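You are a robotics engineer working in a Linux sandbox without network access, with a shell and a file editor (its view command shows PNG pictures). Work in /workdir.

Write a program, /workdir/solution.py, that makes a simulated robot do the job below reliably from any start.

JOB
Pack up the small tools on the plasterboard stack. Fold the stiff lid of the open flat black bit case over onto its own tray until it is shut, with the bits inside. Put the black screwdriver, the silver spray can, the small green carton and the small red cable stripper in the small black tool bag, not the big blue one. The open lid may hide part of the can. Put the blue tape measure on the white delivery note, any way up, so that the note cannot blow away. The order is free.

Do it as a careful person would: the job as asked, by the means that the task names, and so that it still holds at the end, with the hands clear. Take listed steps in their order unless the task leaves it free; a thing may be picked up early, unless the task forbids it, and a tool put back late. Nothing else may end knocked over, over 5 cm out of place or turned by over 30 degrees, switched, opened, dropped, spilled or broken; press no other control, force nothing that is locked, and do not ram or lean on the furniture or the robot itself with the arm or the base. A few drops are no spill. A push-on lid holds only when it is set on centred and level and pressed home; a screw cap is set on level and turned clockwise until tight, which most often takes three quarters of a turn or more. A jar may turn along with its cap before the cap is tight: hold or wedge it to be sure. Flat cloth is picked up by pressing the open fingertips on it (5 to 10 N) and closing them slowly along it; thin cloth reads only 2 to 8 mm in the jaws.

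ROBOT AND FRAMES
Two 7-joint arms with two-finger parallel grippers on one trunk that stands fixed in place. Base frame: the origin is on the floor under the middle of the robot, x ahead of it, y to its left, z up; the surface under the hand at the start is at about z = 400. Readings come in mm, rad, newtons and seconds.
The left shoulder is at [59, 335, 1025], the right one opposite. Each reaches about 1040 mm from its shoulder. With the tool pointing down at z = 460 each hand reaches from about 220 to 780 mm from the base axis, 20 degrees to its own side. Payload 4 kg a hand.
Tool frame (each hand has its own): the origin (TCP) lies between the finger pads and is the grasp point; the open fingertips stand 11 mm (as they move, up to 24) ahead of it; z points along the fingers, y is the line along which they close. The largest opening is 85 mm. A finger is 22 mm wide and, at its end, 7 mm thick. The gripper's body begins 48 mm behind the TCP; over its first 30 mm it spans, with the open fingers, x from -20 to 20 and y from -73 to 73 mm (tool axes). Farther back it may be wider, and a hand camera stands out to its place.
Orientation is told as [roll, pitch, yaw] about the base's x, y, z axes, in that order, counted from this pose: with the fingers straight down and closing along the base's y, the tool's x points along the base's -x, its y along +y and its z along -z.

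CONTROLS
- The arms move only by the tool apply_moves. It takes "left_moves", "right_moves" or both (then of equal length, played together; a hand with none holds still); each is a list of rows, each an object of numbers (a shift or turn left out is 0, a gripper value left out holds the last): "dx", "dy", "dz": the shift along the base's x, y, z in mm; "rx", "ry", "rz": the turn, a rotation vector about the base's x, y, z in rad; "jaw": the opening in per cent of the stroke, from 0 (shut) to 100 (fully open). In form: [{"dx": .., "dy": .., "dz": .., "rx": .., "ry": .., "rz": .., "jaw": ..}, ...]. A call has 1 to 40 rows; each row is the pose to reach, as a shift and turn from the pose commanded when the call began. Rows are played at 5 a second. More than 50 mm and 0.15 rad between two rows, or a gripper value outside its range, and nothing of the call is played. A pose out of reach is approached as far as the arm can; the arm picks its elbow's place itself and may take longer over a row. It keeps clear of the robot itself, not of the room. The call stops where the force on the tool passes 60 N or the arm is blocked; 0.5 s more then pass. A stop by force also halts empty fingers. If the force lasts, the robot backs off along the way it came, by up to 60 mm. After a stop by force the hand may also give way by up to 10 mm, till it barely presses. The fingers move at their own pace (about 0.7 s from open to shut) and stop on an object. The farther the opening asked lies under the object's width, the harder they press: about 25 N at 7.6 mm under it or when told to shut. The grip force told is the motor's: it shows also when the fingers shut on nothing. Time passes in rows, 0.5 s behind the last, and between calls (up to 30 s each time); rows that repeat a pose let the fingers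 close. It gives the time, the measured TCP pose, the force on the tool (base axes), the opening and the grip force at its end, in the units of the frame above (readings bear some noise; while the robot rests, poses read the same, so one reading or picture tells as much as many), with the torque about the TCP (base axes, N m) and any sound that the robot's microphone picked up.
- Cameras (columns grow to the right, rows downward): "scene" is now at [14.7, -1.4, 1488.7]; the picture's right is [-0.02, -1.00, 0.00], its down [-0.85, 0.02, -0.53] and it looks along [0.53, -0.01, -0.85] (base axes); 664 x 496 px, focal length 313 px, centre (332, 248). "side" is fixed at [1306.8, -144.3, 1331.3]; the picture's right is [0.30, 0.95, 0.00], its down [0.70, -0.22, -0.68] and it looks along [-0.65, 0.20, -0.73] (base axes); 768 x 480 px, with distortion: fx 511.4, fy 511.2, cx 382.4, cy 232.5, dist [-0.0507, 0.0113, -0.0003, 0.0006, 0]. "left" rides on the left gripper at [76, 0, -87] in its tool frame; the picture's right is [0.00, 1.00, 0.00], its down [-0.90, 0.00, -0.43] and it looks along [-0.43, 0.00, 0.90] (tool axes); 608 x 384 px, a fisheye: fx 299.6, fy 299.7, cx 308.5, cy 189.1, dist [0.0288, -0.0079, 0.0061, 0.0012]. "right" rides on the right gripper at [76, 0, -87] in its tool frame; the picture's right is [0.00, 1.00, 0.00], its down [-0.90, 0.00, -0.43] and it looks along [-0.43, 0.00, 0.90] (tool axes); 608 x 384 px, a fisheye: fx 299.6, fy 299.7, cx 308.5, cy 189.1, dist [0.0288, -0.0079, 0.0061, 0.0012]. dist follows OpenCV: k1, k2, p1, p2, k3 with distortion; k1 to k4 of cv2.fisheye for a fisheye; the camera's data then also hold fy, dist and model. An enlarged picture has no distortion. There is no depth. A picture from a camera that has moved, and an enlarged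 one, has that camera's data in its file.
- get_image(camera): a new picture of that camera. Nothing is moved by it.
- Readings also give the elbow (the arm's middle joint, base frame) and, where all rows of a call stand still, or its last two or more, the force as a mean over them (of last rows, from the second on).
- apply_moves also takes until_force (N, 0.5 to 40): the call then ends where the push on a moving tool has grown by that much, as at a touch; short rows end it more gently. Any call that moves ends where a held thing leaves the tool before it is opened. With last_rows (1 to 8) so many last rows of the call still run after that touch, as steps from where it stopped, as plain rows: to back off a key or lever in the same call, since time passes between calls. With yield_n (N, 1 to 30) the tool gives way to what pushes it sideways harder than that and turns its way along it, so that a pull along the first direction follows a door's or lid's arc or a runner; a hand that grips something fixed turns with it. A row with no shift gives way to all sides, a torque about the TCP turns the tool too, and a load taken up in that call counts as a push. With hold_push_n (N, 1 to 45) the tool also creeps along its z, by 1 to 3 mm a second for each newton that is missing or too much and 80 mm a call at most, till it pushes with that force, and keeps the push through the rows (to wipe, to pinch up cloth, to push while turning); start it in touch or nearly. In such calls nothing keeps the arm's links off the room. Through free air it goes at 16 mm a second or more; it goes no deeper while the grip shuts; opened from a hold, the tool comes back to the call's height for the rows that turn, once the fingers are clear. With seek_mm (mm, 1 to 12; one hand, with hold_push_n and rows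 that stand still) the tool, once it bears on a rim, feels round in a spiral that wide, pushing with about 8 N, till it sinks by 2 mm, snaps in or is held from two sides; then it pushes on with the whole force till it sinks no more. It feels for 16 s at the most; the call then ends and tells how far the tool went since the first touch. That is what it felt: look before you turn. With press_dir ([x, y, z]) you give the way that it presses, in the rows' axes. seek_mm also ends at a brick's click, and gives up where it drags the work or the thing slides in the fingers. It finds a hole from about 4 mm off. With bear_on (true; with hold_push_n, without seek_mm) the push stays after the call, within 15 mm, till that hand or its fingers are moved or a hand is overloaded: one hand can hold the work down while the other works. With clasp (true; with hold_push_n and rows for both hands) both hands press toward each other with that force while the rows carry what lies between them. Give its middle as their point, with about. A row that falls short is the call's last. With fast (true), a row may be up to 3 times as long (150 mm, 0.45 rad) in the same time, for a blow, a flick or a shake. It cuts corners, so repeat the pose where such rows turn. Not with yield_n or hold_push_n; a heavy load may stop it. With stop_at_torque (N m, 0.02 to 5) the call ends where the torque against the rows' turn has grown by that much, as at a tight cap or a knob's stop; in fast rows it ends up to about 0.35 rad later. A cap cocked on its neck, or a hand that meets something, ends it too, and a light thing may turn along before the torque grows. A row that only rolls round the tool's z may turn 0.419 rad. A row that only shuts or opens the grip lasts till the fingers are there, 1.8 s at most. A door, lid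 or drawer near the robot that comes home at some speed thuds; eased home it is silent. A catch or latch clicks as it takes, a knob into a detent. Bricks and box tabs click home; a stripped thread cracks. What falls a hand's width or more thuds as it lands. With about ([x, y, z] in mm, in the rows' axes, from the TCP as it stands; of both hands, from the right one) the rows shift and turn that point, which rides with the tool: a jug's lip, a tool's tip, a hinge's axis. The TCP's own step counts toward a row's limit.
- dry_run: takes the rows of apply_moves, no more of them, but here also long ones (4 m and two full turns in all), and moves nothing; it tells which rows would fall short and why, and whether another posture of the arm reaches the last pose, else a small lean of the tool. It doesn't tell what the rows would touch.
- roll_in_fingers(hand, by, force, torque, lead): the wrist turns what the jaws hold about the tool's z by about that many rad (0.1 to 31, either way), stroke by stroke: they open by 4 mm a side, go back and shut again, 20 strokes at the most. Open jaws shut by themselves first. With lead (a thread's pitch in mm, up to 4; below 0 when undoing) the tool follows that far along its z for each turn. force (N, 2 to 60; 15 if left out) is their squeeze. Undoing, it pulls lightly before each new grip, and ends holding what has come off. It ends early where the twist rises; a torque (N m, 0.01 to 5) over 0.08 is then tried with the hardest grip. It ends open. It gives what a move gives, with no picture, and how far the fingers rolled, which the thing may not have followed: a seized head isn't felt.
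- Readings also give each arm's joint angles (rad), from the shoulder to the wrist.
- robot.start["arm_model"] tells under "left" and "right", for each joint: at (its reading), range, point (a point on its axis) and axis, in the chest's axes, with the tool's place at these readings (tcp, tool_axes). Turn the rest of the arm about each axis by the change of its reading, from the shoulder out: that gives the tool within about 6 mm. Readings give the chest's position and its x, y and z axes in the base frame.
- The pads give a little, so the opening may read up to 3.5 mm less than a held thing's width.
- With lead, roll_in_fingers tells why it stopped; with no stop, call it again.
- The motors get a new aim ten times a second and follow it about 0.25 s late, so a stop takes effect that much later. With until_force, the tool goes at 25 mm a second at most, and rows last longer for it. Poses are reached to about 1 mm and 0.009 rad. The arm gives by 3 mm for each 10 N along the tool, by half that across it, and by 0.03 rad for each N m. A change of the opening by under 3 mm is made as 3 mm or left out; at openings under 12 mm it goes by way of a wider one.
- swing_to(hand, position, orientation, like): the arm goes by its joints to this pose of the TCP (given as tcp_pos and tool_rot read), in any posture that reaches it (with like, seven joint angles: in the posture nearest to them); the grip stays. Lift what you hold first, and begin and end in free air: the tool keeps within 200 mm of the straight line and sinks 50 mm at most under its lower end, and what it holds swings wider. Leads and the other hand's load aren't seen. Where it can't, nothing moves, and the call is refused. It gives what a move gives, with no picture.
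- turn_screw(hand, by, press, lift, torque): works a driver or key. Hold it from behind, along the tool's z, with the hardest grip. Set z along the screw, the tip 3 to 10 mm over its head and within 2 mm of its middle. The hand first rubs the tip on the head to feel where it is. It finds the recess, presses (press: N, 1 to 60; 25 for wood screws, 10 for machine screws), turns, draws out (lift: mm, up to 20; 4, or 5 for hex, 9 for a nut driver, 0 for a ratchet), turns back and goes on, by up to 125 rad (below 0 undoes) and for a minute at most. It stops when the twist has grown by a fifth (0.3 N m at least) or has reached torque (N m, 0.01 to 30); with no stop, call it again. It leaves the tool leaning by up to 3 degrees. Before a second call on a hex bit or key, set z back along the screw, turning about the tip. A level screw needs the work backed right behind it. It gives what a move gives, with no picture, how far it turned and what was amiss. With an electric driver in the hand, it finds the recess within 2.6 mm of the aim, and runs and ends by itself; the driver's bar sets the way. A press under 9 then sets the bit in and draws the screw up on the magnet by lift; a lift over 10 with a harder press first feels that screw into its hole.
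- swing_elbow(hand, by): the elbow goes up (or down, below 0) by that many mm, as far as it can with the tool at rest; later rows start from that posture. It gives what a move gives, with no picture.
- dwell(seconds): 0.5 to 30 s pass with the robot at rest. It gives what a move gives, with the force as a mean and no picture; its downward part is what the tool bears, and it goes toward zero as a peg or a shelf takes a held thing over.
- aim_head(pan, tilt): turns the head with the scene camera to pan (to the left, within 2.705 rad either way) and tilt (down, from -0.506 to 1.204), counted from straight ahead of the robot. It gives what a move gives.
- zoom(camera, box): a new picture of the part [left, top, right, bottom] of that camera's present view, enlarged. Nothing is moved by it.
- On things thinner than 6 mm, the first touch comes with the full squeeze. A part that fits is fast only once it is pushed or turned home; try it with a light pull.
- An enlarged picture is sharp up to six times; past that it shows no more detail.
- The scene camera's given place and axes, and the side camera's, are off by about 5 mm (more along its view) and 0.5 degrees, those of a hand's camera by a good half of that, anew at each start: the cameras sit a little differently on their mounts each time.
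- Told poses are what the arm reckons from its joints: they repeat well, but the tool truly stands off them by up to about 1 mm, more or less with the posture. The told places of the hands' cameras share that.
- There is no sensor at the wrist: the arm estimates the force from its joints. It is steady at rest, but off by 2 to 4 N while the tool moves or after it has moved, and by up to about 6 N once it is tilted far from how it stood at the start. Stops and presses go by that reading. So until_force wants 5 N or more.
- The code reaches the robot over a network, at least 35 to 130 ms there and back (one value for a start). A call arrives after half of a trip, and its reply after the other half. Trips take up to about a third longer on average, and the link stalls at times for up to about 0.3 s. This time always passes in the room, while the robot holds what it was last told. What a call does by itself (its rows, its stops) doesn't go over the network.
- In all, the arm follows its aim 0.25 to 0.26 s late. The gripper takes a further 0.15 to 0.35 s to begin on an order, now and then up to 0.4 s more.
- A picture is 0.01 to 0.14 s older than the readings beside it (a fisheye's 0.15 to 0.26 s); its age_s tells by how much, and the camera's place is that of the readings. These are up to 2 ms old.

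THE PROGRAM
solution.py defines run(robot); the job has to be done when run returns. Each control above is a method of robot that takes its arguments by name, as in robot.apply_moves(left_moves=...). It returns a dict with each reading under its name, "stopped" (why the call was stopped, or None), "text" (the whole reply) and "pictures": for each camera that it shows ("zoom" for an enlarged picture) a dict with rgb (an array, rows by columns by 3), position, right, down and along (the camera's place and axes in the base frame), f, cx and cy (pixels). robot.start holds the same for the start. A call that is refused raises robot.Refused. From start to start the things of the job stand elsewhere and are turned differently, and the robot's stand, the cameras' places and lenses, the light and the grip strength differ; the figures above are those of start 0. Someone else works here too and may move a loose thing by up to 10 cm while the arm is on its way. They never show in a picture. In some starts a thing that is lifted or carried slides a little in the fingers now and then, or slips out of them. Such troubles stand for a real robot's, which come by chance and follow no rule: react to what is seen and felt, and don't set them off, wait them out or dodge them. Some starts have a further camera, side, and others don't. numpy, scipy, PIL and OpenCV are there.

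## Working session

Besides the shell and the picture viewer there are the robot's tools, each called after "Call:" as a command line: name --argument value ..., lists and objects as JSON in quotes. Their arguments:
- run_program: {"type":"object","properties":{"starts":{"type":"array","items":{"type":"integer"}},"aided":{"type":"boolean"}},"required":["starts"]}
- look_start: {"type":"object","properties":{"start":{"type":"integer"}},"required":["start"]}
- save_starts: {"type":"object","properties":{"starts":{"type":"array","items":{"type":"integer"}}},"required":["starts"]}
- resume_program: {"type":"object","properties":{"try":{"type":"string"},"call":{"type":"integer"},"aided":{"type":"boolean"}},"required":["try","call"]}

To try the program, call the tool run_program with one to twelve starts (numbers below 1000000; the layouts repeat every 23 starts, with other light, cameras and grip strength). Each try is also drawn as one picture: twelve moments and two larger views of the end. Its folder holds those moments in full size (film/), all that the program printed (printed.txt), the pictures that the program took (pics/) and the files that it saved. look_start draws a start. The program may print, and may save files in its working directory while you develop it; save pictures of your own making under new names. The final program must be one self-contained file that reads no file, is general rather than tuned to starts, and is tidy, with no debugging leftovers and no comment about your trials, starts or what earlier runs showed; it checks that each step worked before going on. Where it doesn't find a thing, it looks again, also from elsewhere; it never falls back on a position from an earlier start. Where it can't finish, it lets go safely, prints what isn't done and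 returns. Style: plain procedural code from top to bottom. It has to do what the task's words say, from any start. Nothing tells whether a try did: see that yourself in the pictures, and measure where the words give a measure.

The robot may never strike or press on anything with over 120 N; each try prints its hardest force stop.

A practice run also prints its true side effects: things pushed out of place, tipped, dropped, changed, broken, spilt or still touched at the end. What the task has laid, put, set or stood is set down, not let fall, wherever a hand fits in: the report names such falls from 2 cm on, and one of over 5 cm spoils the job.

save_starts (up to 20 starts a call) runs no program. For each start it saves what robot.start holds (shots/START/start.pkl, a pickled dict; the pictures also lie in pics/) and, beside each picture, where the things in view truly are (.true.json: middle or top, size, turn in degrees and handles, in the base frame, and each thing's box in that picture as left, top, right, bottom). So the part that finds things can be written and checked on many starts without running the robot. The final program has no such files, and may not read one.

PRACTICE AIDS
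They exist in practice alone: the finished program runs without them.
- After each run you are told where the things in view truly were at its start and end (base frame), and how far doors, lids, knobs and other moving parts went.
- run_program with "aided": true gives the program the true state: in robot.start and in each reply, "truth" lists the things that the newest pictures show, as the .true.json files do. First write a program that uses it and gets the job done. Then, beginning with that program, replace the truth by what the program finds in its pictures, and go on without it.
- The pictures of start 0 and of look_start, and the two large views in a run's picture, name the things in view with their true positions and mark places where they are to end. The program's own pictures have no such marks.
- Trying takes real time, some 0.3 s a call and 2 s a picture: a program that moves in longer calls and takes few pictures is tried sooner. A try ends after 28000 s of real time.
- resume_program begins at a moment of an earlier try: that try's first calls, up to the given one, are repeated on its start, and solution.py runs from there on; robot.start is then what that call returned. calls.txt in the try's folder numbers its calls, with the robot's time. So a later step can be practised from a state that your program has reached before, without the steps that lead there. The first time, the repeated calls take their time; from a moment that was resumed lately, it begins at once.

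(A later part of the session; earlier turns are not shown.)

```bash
    return line_through([start, *way])


def rows_for(job, hand, path, opening=None):
    now = pose_now(job, hand)
    turns = Rotation.from_matrix(axes_of(path) @ axes_of(now).T).as_rotvec()
    jaw = {} if opening is None else {"jaw": float(np.clip(opening / 0.85, 0, 100))}
    return {hand + "_moves": [dict(zip(("dx", "dy", "dz", "rx", "ry", "rz"), map(float, row)), **jaw)
                              for row in np.c_[path[:, :3] - now[:3], turns]]}


def in_reach(job, hand, path):
    chosen = np.unique(np.linspace(0, len(path) - 1, min(40, len(path) // 2 + 2)).round().astype(int))
    try:
        return "short" not in job["robot"].dry_run(**rows_for(job, hand, path[chosen]))["text"]
    except job["robot"].Refused:
        return False


def play(job, hand, path, opening=None, **options):
    """Runs a path, and tells whether the hand came to its end without a stop."""
    job["parked"].discard(hand)
    path = line_through([pose_now(job, hand), *path], 49)
    for first in range(0, len(path), 39):
        part = path[first:first + 39]
        reply = job["robot"].apply_moves(**rows_for(job, hand, np.vstack([part, part[-1]]), opening), **options)
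        job["read"].update(reply)
        if reply["stopped"] or np.linalg.norm(reply[hand + "_tcp_pos"] - part[-1, :3]) > 12:
            return False
    return True


def move(job, hand, *poses, step=45.0, **options):
    return play(job, hand, line_through([pose_now(job, hand), *poses], step), **options)


def set_jaws(job, hand, opening):
    rows = rows_for(job, hand, pose_now(job, hand)[None], opening)
    job["read"].update(job["robot"].apply_moves(**rows))


def empty_route(job, hand, goal):
    return route(job, hand, pose_now(job, hand), goal, hand_balls(85), 50)


def park(job, hand):
    """Takes an empty hand up and to the side, with the elbow up and the wrist unwound."""
    if hand in job["parked"]:
        return
    side = 1 if hand == "left" else -1
    goal = np.array([300, 600 * side, 950, 0.85 * side, 0, 0])
    now = pose_now(job, hand)
    high = shifted(now, max(0, 720 - now[2]) * UP)
    way = np.vstack([line_through([now, high]), route(job, hand, high, goal, hand_balls(85), 50)])
    arrived = play(job, hand, way)
    joints = np.array(job["read"][hand + "_joint angles"])
    if pose_now(job, hand)[2] > 700 and (not arrived or abs(joints[4]) > 1 or abs(joints[6]) > 1 or joints[5] < 0):
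        turn = Rotation.from_matrix(axes_of(goal) * [-1, 1, -1]).as_euler("xyz")
        try:
            job["read"].update(job["robot"].swing_to(hand=hand, position=goal[:3].tolist(), orientation=turn.tolist(),
                                                     like=[-0.85, 0.25, 0, 1.92, 0, 0.98, 0]))
        except job["robot"].Refused:
            return
    job["parked"].add(hand)


def make_room_for(job, hand):
    park(job, HANDS[1 - HANDS.index(hand)])


E
cat > dev/p2_vision.py <<'E'
# ---------------------------------------------------------------- seeing

def project(view, points):
    offset = points - view["position"]
    x, y, z = offset @ view["right"], offset @ view["down"], offset @ view["along"]
    if view.get("model") == "fisheye":
        radius = np.hypot(x, y) + 1e-6
        angle = np.arctan2(radius, z)
        scale = angle * np.polyval([*view["dist"][::-1], 1], angle ** 2) / radius
    else:
        scale = 1 / np.maximum(z, 1)
    return np.stack([view["cx"] + view["f"] * x * scale, view["cy"] + view["f"] * y * scale], -1).astype(np.float32)


def robot_balls(job):
    """Both arms and hands as they stand, with their loads."""
    balls = []
    for hand in HANDS:
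        pose, own = pose_now(job, hand), hand_balls(opening_now(job, hand))
        if job["load"] and job["load"]["hand"] == hand:
            own = np.vstack([own, job["load"]["balls"]])
        balls.append(np.c_[balls_at(pose, own), own[:, 3]])
        shoulder, elbow = job["shoulder"][hand], job["read"][hand + "_elbow"]
        joints = [shoulder - 280 * UP, shoulder, elbow, pose[:3] - WRIST * axes_of(pose)[:, 2]]
        balls += [np.c_[np.linspace(a, b, 10), np.full(10, 66)] for a, b in zip(joints, joints[1:])]
    return np.vstack(balls)


def prepare(picture, balls, centre):
    return dict(picture)


def look(job, camera, box=None):
    if box is None:
        picture = job["robot"].get_image(camera=camera)["pictures"][camera]
    else:
        picture = job["robot"].zoom(camera=camera, box=box)["pictures"]["zoom"]
    return prepare(picture, robot_balls(job), job["centre"])


def find(job, name, views, near=None):
    return None


def bare(job, points):
    return np.ones(points.shape[:-1], bool)


E
cat > dev/p3_plan.py <<'E'
# ---------------------------------------------------------------- looking about

def overview(job):
    """Pictures of the work area from the head, with both arms out of the way."""
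    for hand in HANDS:
        park(job, hand)
    ahead = np.arctan2(job["centre"][1], job["centre"][0])
    job["read"].update(job["robot"].aim_head(pan=float(ahead), tilt=1.05))
    whole = look(job, "scene")
    tiles = placed([[450, 210, 0], [450, -210, 0], [800, 260, 0], [800, -260, 0]], [0, 0, ahead])
    return [look(job, "scene", [int(u - 105), int(v - 79), int(u + 105), int(v + 79)])
            for u, v in project(whole, tiles)]


def survey(job, height=860.0):
    """Pictures of the work area from both hands and from the head."""
    ahead = np.arctan2(job["centre"][1], job["centre"][0])
    views = []
    for hand, side in (("right", -1), ("left", 1)):
        if job["things"]:
            make_room_for(job, hand)
        for out, pitch in ((740, 0.3), (430, 0.15)):
            pose = np.r_[placed([out, 240 * side, height - TABLE], [0, 0, ahead]), ahead, pitch, 0]
            play(job, hand, empty_route(job, hand, pose), opening=85)
            views.append(look(job, hand))
        park(job, hand)
    job["views"] = views + overview(job)


def locate(job, name):
    """Looks for a thing in the last survey, then in new ones from other heights."""
    for height in (None, 860.0, 790.0):
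        if height:
            survey(job, height)
        thing = find(job, name, job["views"]) if job["views"] else None
        if thing:
            job["things"][name] = thing
            return True
    return False


def look_again(job, hand, name):
    """Renews the place of a known thing with a hand's camera. Gives how far it is off, or None."""
    before = job["things"][name]
    thing = find(job, name, [look(job, hand)], before)
    if thing is None:
        return None
    job["things"][name] = thing
    probe = np.array([[-30, 0, 0], [30, 0, 0]])
    return np.linalg.norm(placed(probe, thing["spot"]) - placed(probe, before["spot"]), axis=1).max()


def forget(job, name):
    job["things"].pop(name, None)
    job["views"] = []


# ---------------------------------------------------------------- planning holds and places

def holds_for(thing):
    """Tool poses in the thing's own frame, and how little each is liked."""
    name, (_, width, height) = thing["name"], size_of(thing)
    level = {"can": 26, "screwdriver": 15.5, "tape": max(height - 22, height / 2)}.get(name, height - 11)
    tip = tip_length(width)
    holds, dislike = [], []
    for heading, (rank, along), pitch in itertools.product((0, np.pi), enumerate(HOLD_PLACES[name]), PITCHES):
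        fingers = axes_of([0, 0, 0, heading, pitch, 0])[:, 2]
        back = max(tip - 13, tip + (3 + 11 * abs(np.sin(pitch)) - level) / np.cos(pitch))
        holds.append(np.r_[[along, 0, level] - back * fingers, heading, pitch, 0])
        dislike.append(0.25 * rank + pitch ** 2)
    return np.array(holds), np.array(dislike)


def hold_poses(holds, spots):
    spots = np.asarray(spots, float)[..., None, :]
    place = placed(holds[..., :3], spots)
    return np.concatenate([place, holds[..., 3:] + spots[..., 2:] * [1, 0, 0]], -1)


def load_balls(thing, hold):
    balls = shape_balls(thing)
    return np.c_[(balls[:, :3] - hold[:3]) @ axes_of(hold), balls[:, 3]]


def hold_costs(job, hand, thing, holds, spots):
    """The cost of each hold (last axis) with the thing at each spot."""
    poses = hold_poses(holds, spots)
    cost = strain(job, hand, poses)
    possible = np.isfinite(cost)
    if possible.any():
        balls = hand_balls(min(85, size_of(thing)[1] + 28))
        gap = clearance(balls_at(poses[possible], balls), balls[:, 3], prisms(job, thing["name"]))
        cost[possible] += np.where(gap < -2, np.inf, np.maximum(22 - gap, 0) ** 2 / 100)
    return cost


def bag_places(job, hand, thing, hold, count=1):
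    """The best poses, as (cost, pose), in which a held thing would lie on the bag's floor."""
    bag = job["things"]["bag"]["spot"]
    if np.linalg.norm(bag[:2] - job["shoulder"][hand][:2]) > 900:
        return []
    load = load_balls(thing, hold)
    balls = np.vstack([load, hand_balls(size_of(thing)[1]), hand_balls(size_of(thing)[1] + 12)])
    turns = np.array([[0, 0, 0, end + skew, hold[4], roll] for end in (0, np.pi)
                      for skew in np.radians([-24, -12, 0, 12, 24]) for roll in np.radians(np.arange(-20, 21, 4))])
    turns[:, 2] = BAG_FLOOR + 8 - (balls_at(turns, load)[..., 2] - load[:, 3]).min(1)
    points = balls_at(turns, balls)
    over = np.maximum(points[..., 2] - BAG_RIM, 0)
    reach = np.where(over < balls[:, 3], np.sqrt(np.maximum(balls[:, 3] ** 2 - over ** 2, 0)), -np.inf)[..., None]
    low, high = (points[..., :2] - reach).min(1), (points[..., :2] + reach).max(1)
    grid = np.array(list(itertools.product(range(-90, 91, 10), range(-40, 41, 5))), float)
    gaps = BAG_ROOM - np.maximum(high[:, None] + grid, -low[:, None] - grid)
    which, where = np.nonzero(gaps.min(-1) > 3)
    if not len(which):
        return []
    local = turns[which] + np.c_[grid[where], np.zeros((len(where), 4))]
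    poses = np.c_[placed(local[:, :3] - TABLE * UP, bag), local[:, 3:] + [bag[2], 0, 0]]
    cost = strain(job, hand, poses) + (np.maximum([16, 12] - gaps[which, where], 0) ** 2).sum(-1) / 25
    cost += 4 * local[:, 5] ** 2 + np.sin(local[:, 3]) ** 2
    cost += crowding(job, local[:, None, :2] + points[which, :len(load), :2])
    best = []
    while len(best) < count and np.isfinite(cost.min()):
        i = cost.argmin()
        best.append((cost[i], unwound(job, hand, poses[i])))
        cost[np.linalg.norm((local[:, :2] - local[i, :2]) / [35, 18], axis=1) < 1] = np.inf
    return best


def crowding(job, points):
    """How much of a thing (points in the bag's frame) would come to lie on what is in the bag."""
    cost = np.zeros(len(points))
    for packed in job["packed"]:
        middle = packed.mean(0)
        cost += 3 * np.exp(-((points.mean(1) - middle) ** 2 / [60 ** 2, 30 ** 2]).sum(-1))
    return cost


def note_spots(job):
    note = job["things"]["note"]["spot"]
    return np.array([[*note[:2], note[2] + turn] for turn in np.arange(12) * np.pi / 6])


def goal_costs(job, hand, thing, holds):
    """What it costs to bring the thing to its goal with each hold."""
    if thing["name"] == "tape":
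        return hold_costs(job, hand, thing, holds, note_spots(job)).min(0)
    return np.array([(bag_places(job, hand, thing, hold) or [[np.inf]])[0][0] for hold in holds])


def free_spots(job, thing):
    """Spots on bare board, among the things that stand on it, where a thing can be laid down for a while."""
    known = np.array([other["spot"][:2] for other in job["things"].values()] + job["board"], np.float32)
    hull = cv2.convexHull(known)
    cells = itertools.product(*(np.arange(low, high, 40) for low, high in zip(known.min(0), known.max(0))))
    spots = np.array([[x, y, yaw] for x, y in cells if cv2.pointPolygonTest(hull, (float(x), float(y)), True) > 30
                      for yaw in np.arange(12) * np.pi / 6])
    balls = shape_balls(thing)
    points = placed(balls[:, :3], spots[:, None])
    obstacles = list(prisms(job, thing["name"]))
    if "note" in job["things"]:
        obstacles.append(np.r_[job["things"]["note"]["spot"], 50, 28, 0, TABLE + 50])
    gap = clearance(points, balls[:, 3], obstacles)
    cost = np.maximum(60 - gap, 0) / 30 + 6 * (1 - bare(job, points * [1, 1, 0] + TABLE * UP).mean(1))
    best = [i for i in np.argsort(cost)[:360] if gap[i] > 20]
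    return spots[best], cost[best]


def plans_for(job, thing):
    """Ways to take a thing, the best first: straight to its goal, or to a spot from where the goal can be reached."""
    holds, dislike = holds_for(thing)
    take = {hand: hold_costs(job, hand, thing, holds, thing["spot"]) + dislike for hand in HANDS}
    finish = {hand: goal_costs(job, hand, thing, holds) for hand in HANDS}
    plans = []
    for hand in HANDS:
        turn = unwound(job, hand, hold_poses(holds, thing["spot"]))[:, 3] - pose_now(job, hand)[3]
        take[hand] += 0.1 * np.abs(turn) + 0.5 * (hand in job["parked"])
        plans += [{"cost": cost, "hand": hand, "hold": hold, "relay": None}
                  for cost, hold in zip(take[hand] + finish[hand], holds)]
    if min(plan["cost"] for plan in plans) > 6:
        spots, rough = free_spots(job, thing)
        there = {hand: hold_costs(job, hand, thing, holds, spots) for hand in HANDS}
        onward = rough + np.minimum(*((there[hand] + dislike + finish[hand]).min(1) for hand in HANDS))
        for hand in HANDS:
            costs = 4 + take[hand] + there[hand] + onward[:, None]
            plans += [{"cost": cost.min(), "hand": hand, "hold": hold, "relay": spots[np.argsort(cost)[:6]]}
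                      for cost, hold in zip(costs.T, holds) if len(cost)]
    return sorted((plan for plan in plans if np.isfinite(plan["cost"])), key=lambda plan: plan["cost"])


def way_out(job, thing, hold, grasp):
    """Poses that lift a thing off the table, first drawing it out from under anything that overhangs it."""
    balls = load_balls(thing, hold)
    options = []
    for slide, sign in itertools.product((0, 20, 40, 60, 80), (-1, 1)):
        end = shifted(grasp, sign * slide * unit(grasp[3]) + 7 * UP)
        gap = clearance(balls_at(end, balls), balls[:, 3], prisms(job, thing["name"]))
        options.append((slide / 8 - min(gap, 2) * 3, end))
    end = min(options, key=lambda option: option[0])[1]
    return [shifted(grasp, 7 * UP), end, shifted(end, 20 * UP)]


def goal_poses(job, thing, plan):
    """Poses, the best first, in which the planned hold sets the thing down."""
    hand, hold = plan["hand"], plan["hold"]
    if plan["relay"] is None and thing["name"] != "tape":
        return [pose for _, pose in bag_places(job, hand, thing, hold, 4)]
    spots = note_spots(job) if plan["relay"] is None else plan["relay"]
    poses = unwound(job, hand, hold_poses(hold[None], spots)[:, 0])
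    cost = hold_costs(job, hand, thing, hold[None], spots)[:, 0]
    if plan["relay"] is None:
        cost += 0.2 * np.abs(wrap(spots[:, 2] - thing["spot"][2]))
    else:
        cost += np.arange(len(spots))
    return [poses[i] for i in np.argsort(cost)[:4] if np.isfinite(cost[i])]


def carrying_balls(thing, hold):
    return np.vstack([load_balls(thing, hold), hand_balls(size_of(thing)[1])])


def choose_plan(job, thing):
    """The best plan that the arm can really follow, from where it stands to the release."""
    for plan in plans_for(job, thing)[:12]:
        hand, hold = plan["hand"], plan["hold"]
        make_room_for(job, hand)
        grasp = unwound(job, hand, hold_poses(hold[None], thing["spot"])[0])
        approach = empty_route(job, hand, shifted(grasp, 100 * UP))
        out = way_out(job, thing, hold, grasp)
        taking = np.vstack([approach, line_through([approach[-1], grasp, *out])])
        if not in_reach(job, hand, taking):
            continue
        for goal in goal_poses(job, thing, plan)[:2]:
            carry = route(job, hand, out[-1], goal, carrying_balls(thing, hold), 25)
            if in_reach(job, hand, np.vstack([taking, carry, line_through([carry[-1], goal])])):
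                return dict(plan, grasp=grasp, approach=approach, out=out)
    return None


E
cat > dev/p4_task.py <<'E'
# ---------------------------------------------------------------- the lid

def lid_strokes(job):
    """Paths, as (hand, poses), on which shut fingertips follow the lid's back round the hinge; the best first."""
    case = job["things"]["case"]
    angles = np.radians(np.arange(LID_ANGLES[case["rest"]] + 14, 5, -4))
    radii = np.interp(angles, [0.8, 1.75], [88, 105])
    off = LID_THICKNESS + 11
    tips = placed(np.c_[radii * np.cos(angles) - off * np.sin(angles) - HINGE_BACK, 0 * angles,
                        radii * np.sin(angles) + off * np.cos(angles) + HINGE_HEIGHT], case["spot"])
    balls, leans = hand_balls(0), np.radians([-24, -12, 0, 12, 24])
    strokes = []
    for hand, turn, pitch, roll in itertools.product(HANDS, (0, np.pi), leans, leans):
        first = unwound(job, hand, np.r_[tips[0], case["spot"][2] + turn, pitch, roll])
        poses = np.c_[tips - 14 * axes_of(first)[:, 2], np.tile(first[3:], (len(tips), 1))]
        gap = clearance(balls_at(poses, balls), balls[:, 3], prisms(job, "case")).min()
        cost = (strain(job, hand, poses).max() + 6 * (pitch ** 2 + roll ** 2) + max(20 - gap, 0) ** 2 / 50
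                + 0.1 * abs(first[3] - pose_now(job, hand)[3]) + 0.5 * (hand in job["parked"]))
        if np.isfinite(cost):
            strokes.append((cost, hand, poses))
    return [stroke[1:] for stroke in sorted(strokes, key=lambda stroke: stroke[0])]


def over_case(job):
    """Brings a hand over the case until it has seen it where it was thought to be. Gives the hand and its stroke."""
    off = np.inf
    for _ in range(4):
        for hand, stroke in lid_strokes(job)[:8]:
            make_room_for(job, hand)
            approach = empty_route(job, hand, shifted(stroke[len(stroke) // 2], 110 * UP))
            if in_reach(job, hand, np.vstack([approach, shifted(stroke[0], 60 * UP), stroke])):
                break
        else:
            return None
        if off < 15 and np.linalg.norm(approach[-1, :3] - pose_now(job, hand)[:3]) < 40:
            return hand, stroke
        play(job, hand, approach, opening=85)
        off = look_again(job, hand, "case")
        if off is None:
            forget(job, "case")
            return None
    return None


def shut_case(job):
    """Folds the lid over and presses it until its catch takes."""
    for force in (20, 30, 40, 40):
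        if "case" not in job["things"] and not locate(job, "case"):
            return False
        found = over_case(job)
        if found is None:
            continue
        hand, stroke = found
        now = pose_now(job, hand)
        move(job, hand, np.r_[stroke[0, :2], now[2], stroke[0, 3:]], opening=0)
        clicked = level = False
        if move(job, hand, stroke[0]) and play(job, hand, stroke[1:]):
            for press in (force, 40):
                move(job, hand, shifted(pose_now(job, hand), -32 * UP), step=2.5, until_force=press)
                clicked = "click" in job["read"]["text"]
                if clicked:
                    break
            now = pose_now(job, hand)
            lowest = (balls_at(now, hand_balls(0))[:, 2] - hand_balls(0)[:, 3]).min()
            level = abs(lowest - (TABLE + HINGE_HEIGHT + LID_THICKNESS)) < 4
        move(job, hand, np.r_[pose_now(job, hand)[:2], TABLE + 200, stroke[-1, 3:]])
        set_jaws(job, hand, 85)
        if look_again(job, hand, "case") is None:
            forget(job, "case")
        elif LID_ANGLES[job["things"]["case"]["rest"]] == 0 and (clicked or level):
            return True
    return False


# ---------------------------------------------------------------- taking and setting down

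def holding(job):
    load = job["load"]
    return abs(opening_now(job, load["hand"]) - load["opening"]) < 5 and "left the" not in job["read"]["text"]


def take(job, name):
    """Picks a thing up and keeps the plan for it as the job's load. Tells whether it is in the hand."""
    off = np.inf
    for _ in range(5):
        thing = job["things"][name]
        plan = choose_plan(job, thing)
        if plan is None:
            for hand in HANDS:
                park(job, hand)
            forget(job, name)
            return False
        hand = plan["hand"]
        away = plan["approach"][-1] - pose_now(job, hand)
        if off < 25 and np.linalg.norm(away[:3]) < 40 and np.linalg.norm(away[3:]) < 0.45:
            break
        play(job, hand, plan["approach"], opening=85)
        off = look_again(job, hand, name)
        if off is None:
            forget(job, name)
            return False
    else:
        return False
    _, width, height = size_of(thing)
    grasp, wide = plan["grasp"], min(85, width + 28)
    above = shifted(grasp, (TABLE + height + 30 - grasp[2]) * UP)
    if move(job, hand, plan["approach"][-1], above, opening=wide):
        move(job, hand, grasp, step=5, until_force=9)
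    if np.linalg.norm(pose_now(job, hand)[:3] - grasp[:3]) < 7:
        set_jaws(job, hand, width - 9)
        if -7 < opening_now(job, hand) - width < 7 and job["read"][hand + "_gripper_force"] > 5:
            job["load"] = dict(plan, thing=job["things"].pop(name), opening=opening_now(job, hand),
                               balls=load_balls(thing, plan["hold"]))
            job["views"] = []
            if move(job, hand, *plan["out"], step=12) and holding(job):
                return True
            job["things"][name] = thing
            let_go(job)
            return False
    set_jaws(job, hand, wide)
    move(job, hand, shifted(grasp, 100 * UP))
    return False


def let_go(job):
    """Opens the hand a little and draws it straight up, clear of what is round it."""
    load, job["load"] = job["load"], None
    hand = load["hand"]
    set_jaws(job, hand, min(85, load["opening"] + 14))
    now = pose_now(job, hand)
    rise = rise_needed(now, hand_balls(85), prisms(job), 25)
    move(job, hand, shifted(now, 30 * UP), shifted(now, max(rise, 100) * UP), step=30)
    set_jaws(job, hand, 85)


def carry_over(job, goal):
    """Carries the load, low over the table, to above the first of its goal poses that the arm reaches."""
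    load = job["load"]
    hand = load["hand"]
    for pose in goal:
        way = route(job, hand, pose_now(job, hand), pose, carrying_balls(load["thing"], load["hold"]), 25)
        if in_reach(job, hand, np.vstack([way, line_through([way[-1], pose])])):
            return pose if play(job, hand, way) and holding(job) else None
    return None


def touch_down(job, pose, free_above):
    """Lowers the load until it touches. Gives how far above the pose that was, or None without a touch."""
    hand = job["load"]["hand"]
    start = shifted(pose, free_above * UP)
    if pose_now(job, hand)[2] > start[2] + 40:
        move(job, hand, np.r_[pose[:2], pose_now(job, hand)[2], pose[3:]])
    if move(job, hand, start, step=30):
        move(job, hand, shifted(pose, -9 * UP), step=3, until_force=6)
    return pose_now(job, hand)[2] - pose[2]


def put_on_table(job):
    """Sets the load on the note or on its relay spot, and sees where it has come to rest."""
    load = job["load"]
    hand, thing = load["hand"], load["thing"]
    pose = carry_over(job, goal_poses(job, thing, load))
    if pose is None:
        return False
    if touch_down(job, pose, 14) > 14 or not holding(job):
        return False
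    hold = load["hold"]
    yaw = pose[3] - hold[3]
    job["things"][thing["name"]] = dict(thing, spot=np.r_[(pose[:3] - turned(hold[:3], yaw))[:2], yaw])
    let_go(job)
    if look_again(job, hand, thing["name"]) is None:
        forget(job, thing["name"])
    return True


def put_in_bag(job):
    """Sets the load down in the bag, on the lowest of the places that it feels."""
    load = job["load"]
    hand, thing = load["hand"], load["thing"]
    if carry_over(job, goal_poses(job, thing, load)) is None:
        return False
    top = pose_now(job, hand)[2]
    look_again(job, hand, "bag")
    felt = []
    for pose in goal_poses(job, thing, load):
        over = np.r_[pose[:2], top, pose[3:]]
        if not in_reach(job, hand, line_through([pose_now(job, hand), over, pose])):
            continue
        move(job, hand, over)
        felt.append(touch_down(job, pose, 70))
        if not holding(job):
            return False
        if felt[-1] < 45:
            bag = job["things"]["bag"]["spot"]
            job["packed"].append(turned(balls_at(pose, load["balls"]) - bag * [1, 1, 0], -bag[2])[:, :2])
            let_go(job)
            return True
        move(job, hand, over)
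    return False


def give_up_load(job):
    """After a failed delivery: lays the load back on the table if it is still held, and frees the hand."""
    load = job["load"]
    hand, thing = load["hand"], load["thing"]
    if holding(job):
        spots, rough = free_spots(job, thing)
        cost = rough + hold_costs(job, hand, thing, load["hold"][None], spots)[:, 0]
        load["relay"] = np.vstack([spots[np.argsort(cost)[:6]], thing["spot"]])
        if put_on_table(job):
            return
    let_go(job)
    forget(job, thing["name"])


def on_note(job):
    tape, note = job["things"].get("tape"), job["things"].get("note")
    if tape is None or note is None:
        return False
    offset = turned(np.r_[tape["spot"][:2] - note["spot"][:2], 0], -note["spot"][2])
    return abs(offset[0]) < 40 and abs(offset[1]) < 22


def deliver(job, name):
    """Brings one thing to its goal, by way of the table where one hand cannot reach both."""
    goal = "note" if name == "tape" else "bag"
    for _ in range(8):
        if not all(needed in job["things"] or locate(job, needed) for needed in (goal, name)):
            return False
        if name == "tape" and on_note(job):
            return True
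        if not take(job, name):
            continue
        hand = job["load"]["hand"]
        if job["load"]["relay"] is None and goal == "bag":
            if put_in_bag(job):
                return True
        elif put_on_table(job) and name == "tape" and look_again(job, hand, "note") is None:
            forget(job, "note")
        if job["load"]:
            give_up_load(job)
    return name == "tape" and on_note(job)


# ---------------------------------------------------------------- the job

def run(robot):
    start = robot.start
    job = {"robot": robot, "read": dict(start), "things": {}, "views": [], "parked": set(), "load": None,
           "packed": [], "board": [],
           "shoulder": {hand: np.add(start["chest position"], start["arm_model"][hand]["point"][1]) for hand in HANDS},
           "centre": np.add(start["left_tcp_pos"], start["right_tcp_pos"]) * [0.5, 0.5, 0] + TABLE * UP}
    survey(job)
    for name in SHAPES:
        thing = find(job, name, job["views"])
        if thing:
            job["things"][name] = thing
            job["board"].append(thing["spot"][:2])
    done = {"case": shut_case(job)}
    for name in ("tape", "screwdriver", "stripper", "carton", "can"):
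        done[name] = deliver(job, name)
    for hand in HANDS:
        park(job, hand)
    for name, complaint in TASKS.items():
        if not done[name]:
            print("Not done:", complaint)
E
cat > dev/build.py <<'E'
import glob
s=''.join(open(f).read() for f in sorted(glob.glob('/workdir/dev/p[0-9]_*.py')))
open('/workdir/dev/prog.py','w').write(s)
E
cat > dev/truthy.py <<'E'
import numpy as np
NAMES={'panel pins box':'carton','cable stripper':'stripper','flat screwdriver':'screwdriver','silicone spray can':'can','tape measure':'tape','delivery note':'note','bit case lid':'case','small tool bag':'bag'}
LID=(100,110,88,70,45,20,0)
def convert(truth):
    out={}
    for t in truth or []:
        n=NAMES.get(t['name'])
        if not n: continue
        rest=0
        if n=='case':
            a=np.array(t['axis']); y=np.arctan2(a[0],-a[1]); c=np.array(t['pivot'][:2])+57*np.array([np.cos(y),np.sin(y)]); spot=[*c,y]; rest=int(np.argmin(np.abs(np.array(LID)-t['now'])))
        elif n=='note':
            c=np.array(t['own_corners']); d=c[2]-c[1]; spot=[*t['centre'][:2],np.arctan2(d[1],d[0])]
        else:
            y=np.radians(t['yaw'])-(np.pi/2 if n=='can' else 0); spot=[*(t.get('centre') or t['top'])[:2],y]
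            if n in('tape','carton') and 'foot_top_z' in t:
                h=t['foot_top_z'][1]-t['foot_top_z'][0]; rest=int(np.argmin(np.abs(np.array([67,32] if n=='tape' else [40,50,70])-h)))
        out[n]=dict(name=n,rest=rest,spot=np.array(spot,float),raw=t)
    return out
def fixtures(bag):
    "blue bag and spool from the (unmoved) black bag"
    r=bag[2]-np.radians(6); c,s=np.cos(r),np.sin(r); f=lambda x,y,a:np.array([bag[0]+c*(x-302)-s*(y-707),bag[1]+s*(x-302)+c*(y-707),a+r])
    return {'spool':dict(name='spool',rest=0,spot=f(683,451,0)),'big bag':dict(name='big bag',rest=0,spot=f(962,175,np.radians(94)))}
E
cat > dev/wrap.py <<'E'
"dev hooks round prog: log, picture records, optional truth-backed find"
import sys, pickle, time, functools, traceback, numpy as np
sys.path.insert(0,'/workdir/dev')
import prog, truthy
np.set_printoptions(suppress=True,precision=2,linewidth=200)
def run(robot,use_truth=False,entry=None):
    logf=open('log.txt','w'); log=functools.partial(print,file=logf,flush=True)
    S=dict(truth=None,depth=0,t=0,n=0); shots=[]; finds=[]
    class Spy:
        start=robot.start; Refused=robot.Refused
        def __getattr__(s,k):
            def f(**kw):
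                S['n']+=1
                try: r=getattr(robot,k)(**kw)
                except robot.Refused as e: log('   '*S['depth'],'REFUSED',k,e); raise
                S['t']=r.get('time_s',S['t'])
                if r['pictures']: S['truth']=r.get('truth')
                if k=='dry_run':
                    if 'short' in r['text']: log('   '*S['depth'],'dry:',r['text'][:170])
                elif k in('apply_moves','swing_to'):
                    h=kw.get('hand') or ('left' if 'left_moves' in kw else 'right')
                    extra=[l[:110] for l in r['text'].split('\n') if not l.startswith(('left_','right_','chest','head','time_s','left joints','right joints'))]
                    log('   '*S['depth'],f"#{S['n']} {r['time_s']:.0f}s {k[:5]} {h} n={len(kw.get(h+'_moves',[]))}",np.round(r[h+'_tcp_pos']).tolist(),'w',r[h+'_gripper_width'],r[h+'_gripper_force'],'F',r[h+'_wrist_force'],'J',np.round(r[h+'_joint angles'],1).tolist(),*extra)
                return r
            return f
    prep=prog.prepare
    def prepare(picture,balls,centre):
        v=prep(picture,balls,centre); v['id']=len(shots); v['truth']=S['truth']
        shots.append(dict(picture=picture,balls=balls,centre=centre,truth=S['truth'],t=S['t'])); return v
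    prog.prepare=prepare
    find=prog.find
    def find2(job,name,views,near=None):
        T={}
        for v in views: T.update(truthy.convert(v['truth']))
        if 'bag' in T and 'fix' not in S: S['fix']=truthy.fixtures(T['bag']['spot'])
        T.update(S.get('fix',{})); t=T.get(name)
        if t and name not in('bag','big bag','case','note','spool') and t['raw'].get('foot_top_z',[400])[0]>412: t=None
        t0=time.process_time()
        if use_truth:
            r=t and {k:t[k] for k in('name','rest','spot')}
            if r and near and name in('bag','note','carton','tape','stripper') and abs(prog.wrap(r['spot'][2]-near['spot'][2]))>np.pi/2: r['spot'][2]+=np.pi
        else: r=find(job,name,views,near)
        finds.append(dict(name=name,views=[v['id'] for v in views],near=near,found=r,truth=t,things=dict(job['things'])))
        log('   '*S['depth'],'find',name,[v['id'] for v in views],r and (r['spot'],r['rest'],round(r.get('score',0),2)),'true',t and (t['spot'],t['rest']),f'{time.process_time()-t0:.1f}s')
        return r
    prog.find=find2
    def trace(n,show=lambda r:r):
        f=getattr(prog,n,None)
        if f is None: return
        def g(job,*a,**k):
            log('   '*S['depth'],'>',n,*[x for x in a if isinstance(x,str)]); S['depth']+=1; t0=time.process_time()
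            r=f(job,*a,**k); S['depth']-=1; log('   '*S['depth'],'<',n,show(r),f'cpu {time.process_time()-t0:.1f}'); return r
        setattr(prog,n,g)
    for n in 'survey locate shut_case deliver take put_on_table put_in_bag give_up_load touch_down'.split(): trace(n)
    trace('choose_plan',lambda p:p and (p['hand'],round(p['cost'],1),p['hold'],None if p['relay'] is None else p['relay'][0],p['out'][1][:3]-p['grasp'][:3]))
    trace('carry_over')
    try: (entry or prog.run)(Spy())
    except Exception: log(traceback.format_exc()); raise
    finally: pickle.dump(dict(shots=shots,finds=finds),open('rec.pkl','wb'))
E
python3 dev/build.py
cat > solution.py <<'E'
import sys; sys.path.insert(0,'/workdir/dev')
import wrap
def run(robot): wrap.run(robot,use_truth=True)
E
cat > dev/offplan.py <<'E'
import sys,pickle,json,glob,time; sys.path.insert(0,'/workdir/dev')
from prog import *
import truthy
np.set_printoptions(suppress=True,precision=2,linewidth=200)
def job_for(s):
    start=pickle.load(open(f'/workdir/shots/{s}/start.pkl','rb')); T={}
    for f in glob.glob(f'/workdir/shots/{s}/pics/*.true.json'): T.update(truthy.convert(json.load(open(f))['things']))
    if 'bag' not in T: T['bag']=dict(name='bag',rest=0,spot=np.r_[T['can']['spot'][:2]+[-24,552],np.radians(-39)])
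    T.update(truthy.fixtures(T['bag']['spot']))
    return {"robot": None, "read": dict(start), "things": T, "views": [], "parked": set(), "load": None,"packed": [], "board": [t['spot'][:2] for t in T.values()],
           "shoulder": {hand: np.add(start["chest position"], start["arm_model"][hand]["point"][1]) for hand in HANDS}}
if __name__=='__main__':
  for s in map(int,sys.argv[1:]):
    job=job_for(s); print('==',s,lid_strokes(job)[0][0],lid_strokes(job)[0][1][0]); job['things']['case']['rest']=6
    for n in ("tape", "screwdriver", "stripper", "carton", "can"):
        t0=time.time(); th=job['things'][n]; P=plans_for(job,th)
        if not P: print(n,'NONE'); continue
        p=P[0]; g=goal_poses(job,th,p)[0]; bag=job['things']['bag']['spot']; gr=hold_poses(p['hold'][None],th['spot'])[0]
        print(f"{n[:6]:6} {p['hand']:5} {p['cost']:.1f} n={len(P)}",p['hold'][[0,2,3,4]],'relay' if p['relay'] is not None else '',p['relay'][0] if p['relay'] is not None else np.r_[turned(g[:3]-bag*[1,1,0],-bag[2]),wrap(g[3]-bag[2]),g[4:]],(way_out(job,th,p['hold'],gr)[1]-gr)[:2].round(),f'{time.time()-t0:.1f}s')
        if n=='tape': th['spot']=job['things']['note']['spot']
        else: job['things'].pop(n)
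E
python3 dev/offplan.py 0 3 6 8 20
```

```text
== 0 right [ 667.96 -215.83  511.97    2.14    0.      0.  ]
tape   right 0.2 n=18 [ 0.   54.63  0.    0.  ]  [ -17.79 -527.83  454.63    1.89    0.      0.  ] [0. 0.] 0.1s
screwd left  0.3 n=36 [-52.    25.63   0.     0.  ]  [-60.    10.   455.93   0.     0.     0.14] [0. 0.] 0.4s
stripp left  1.3 n=6 [-4.8  28.2   3.14 -0.35]  [ 20.     5.   457.85   2.93  -0.35  -0.14] [0. 0.] 0.8s
carton left  0.2 n=47 [-1.   36.09  0.    0.14]  [-40.     5.   466.14   0.     0.14   0.07] [0. 0.] 0.6s
can    right 5.3 n=11 [26.44 32.35  3.14  0.37] relay [639.    74.13   3.14] [-40.  -6.] 1.9s
== 3 right [ 736.39 -213.38  511.67    2.14   -0.21    0.  ]
tape   right 0.1 n=17 [ 0.   54.63  3.14  0.  ]  [ -17.02 -527.2   454.63    2.41    0.      0.  ] [0. 0.] 0.0s
screwd left  2.3 n=9 [-55.27  27.7    0.     0.26]  [-40.    25.   458.39   0.21   0.26   0.28] [0. 0.] 0.4s
stripp left  1.2 n=14 [-6.79 28.32  0.    0.47]  [-10.    15.   457.69   0.42   0.47   0.07] [0. 0.] 0.6s
carton left  1.2 n=25 [ 3.25 35.38  3.14  0.47]  [-10.    20.   466.35   0.42   0.47   0.14] [0. 0.] 0.5s
can    right 7.0 n=3 [28.28 31.29  3.14  0.68] relay [629.    74.13   4.71] [-59.  -9.] 1.6s
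== 6 left [674.41 319.84 511.97  -0.21   0.     0.  ]
tape   left  0.5 n=6 [-3.45 53.99  0.    0.37]  [ -15.01 -525.5   453.99   -2.29    0.37    0.  ] [0. 0.] 0.0s
screwd left  1.3 n=40 [-43.27  27.7    0.     0.26]  [-30.    -5.   457.2   -0.21   0.26   0.  ] [0. 0.] 0.4s
stripp left  0.3 n=30 [-1.7  27.12  0.    0.14]  [-40.     0.   456.12   0.     0.14   0.  ] [0. 0.] 0.6s
carton left  0.2 n=54 [ 0.   36.16  0.    0.  ]  [-60.    -0.   465.16   0.     0.     0.  ] [0. 0.] 0.5s
can    left  1.2 n=14 [26.44 32.35  3.14  0.37]  [-20.    -0.   461.35  -3.14   0.37   0.  ] [-24. -32.] 0.6s
== 8 right [ 736.39 -213.38  511.67    2.14   -0.21    0.  ]
tape   left  0.2 n=31 [ 0.   54.63  3.14  0.  ]  [ -17.02 -527.2   454.63   -0.2     0.      0.  ] [0. 0.] 0.0s
screwd left  2.7 n=11 [-31.9   27.97   3.14   0.58]  [ 10.    20.   457.91   0.42   0.58   0.07] [0. 0.] 0.4s
stripp left  1.6 n=21 [ 5.08 28.24  3.14  0.37]  [-30.    15.   457.89   0.42   0.37   0.14] [0. 0.] 0.6s
carton left  0.9 n=35 [-3.25 35.38  0.    0.47]  [-10.    20.   466.35   0.42   0.47   0.14] [0. 0.] 0.6s
can    right 6.9 n=3 [27.7  31.7   3.14  0.58] relay [ 543.   -245.87    5.24] [-59.  -9.] 1.6s
== 20 right [ 702.96 -179.83  511.97    2.14    0.      0.  ]
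tape   right 0.2 n=16 [ 0.   54.63  3.14  0.  ]  [ -16.39 -527.97  454.63    1.37    0.      0.  ] [0. 0.] 0.0s
screwd left  0.9 n=29 [-53.61  26.94   0.     0.14]  [-50.    20.   457.65   0.21   0.14   0.28] [0. 0.] 0.4s
stripp left  0.4 n=19 [-3.45 27.88  0.    0.26]  [-30.    15.   457.72   0.     0.26   0.21] [0. 0.] 0.6s
carton right 4.5 n=54 [ 1.24 36.05  0.   -0.17] relay [ 514.   -209.87    5.76] [0. 0.] 1.7s
can    right 5.7 n=6 [27.09 32.06  3.14  0.47] relay [ 514.   -249.87    5.24] [-40.  -6.] 1.9s
```

```bash
cd /workdir; ls -la . dev; wc -l dev/*.py
```

```text
.:
total 40
drwxr-xr-x  8 agent agent 4096 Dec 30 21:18 .
drwxr-xr-x 22 root  root  4096 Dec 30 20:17 ..
drwxr-xr-x  3 agent agent 4096 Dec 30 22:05 dev
drwxr-xr-x  2 agent agent 4096 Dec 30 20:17 pics
drwxr-xr-x 12 agent agent 4096 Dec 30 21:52 runs
drwxr-xr-x 25 agent agent 4096 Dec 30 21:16 shots
-rw-r--r--  1 agent agent  105 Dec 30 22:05 solution.py
drwxr-xr-x  3 agent agent 4096 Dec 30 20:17 start0
drwxr-xr-x  2 agent agent 4096 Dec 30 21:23 view

dev:
total 140
drwxr-xr-x 3 agent agent  4096 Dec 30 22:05 .
drwxr-xr-x 8 agent agent  4096 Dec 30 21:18 ..
drwxr-xr-x 2 agent agent  4096 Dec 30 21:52 __pycache__
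-rw-r--r-- 1 agent agent  4681 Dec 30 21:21 base.py
-rw-r--r-- 1 agent agent   135 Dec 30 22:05 build.py
-rw-r--r-- 1 agent agent  5455 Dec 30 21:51 motion.py
-rw-r--r-- 1 agent agent  1703 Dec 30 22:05 offplan.py
-rw-r--r-- 1 agent agent  4263 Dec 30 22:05 p0_head.py
-rw-r--r-- 1 agent agent  9742 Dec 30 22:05 p1_motion.py
-rw-r--r-- 1 agent agent  1738 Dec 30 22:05 p2_vision.py
-rw-r--r-- 1 agent agent 11374 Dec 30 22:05 p3_plan.py
-rw-r--r-- 1 agent agent 11147 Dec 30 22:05 p4_task.py
-rw-r--r-- 1 agent agent 38264 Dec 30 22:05 prog.py
-rw-r--r-- 1 agent agent  1473 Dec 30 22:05 truthy.py
-rw-r--r-- 1 agent agent  1218 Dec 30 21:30 v1.py
-rw-r--r-- 1 agent agent  1820 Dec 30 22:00 v2.py
-rw-r--r-- 1 agent agent  3735 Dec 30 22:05 wrap.py
   78 dev/base.py
    3 dev/build.py
  135 dev/motion.py
   21 dev/offplan.py
  109 dev/p0_head.py
  222 dev/p1_motion.py
   48 dev/p2_vision.py
  238 dev/p3_plan.py
  266 dev/p4_task.py
  883 dev/prog.py
   23 dev/truthy.py
   19 dev/v1.py
   30 dev/v2.py
   59 dev/wrap.py
 2134 total
```

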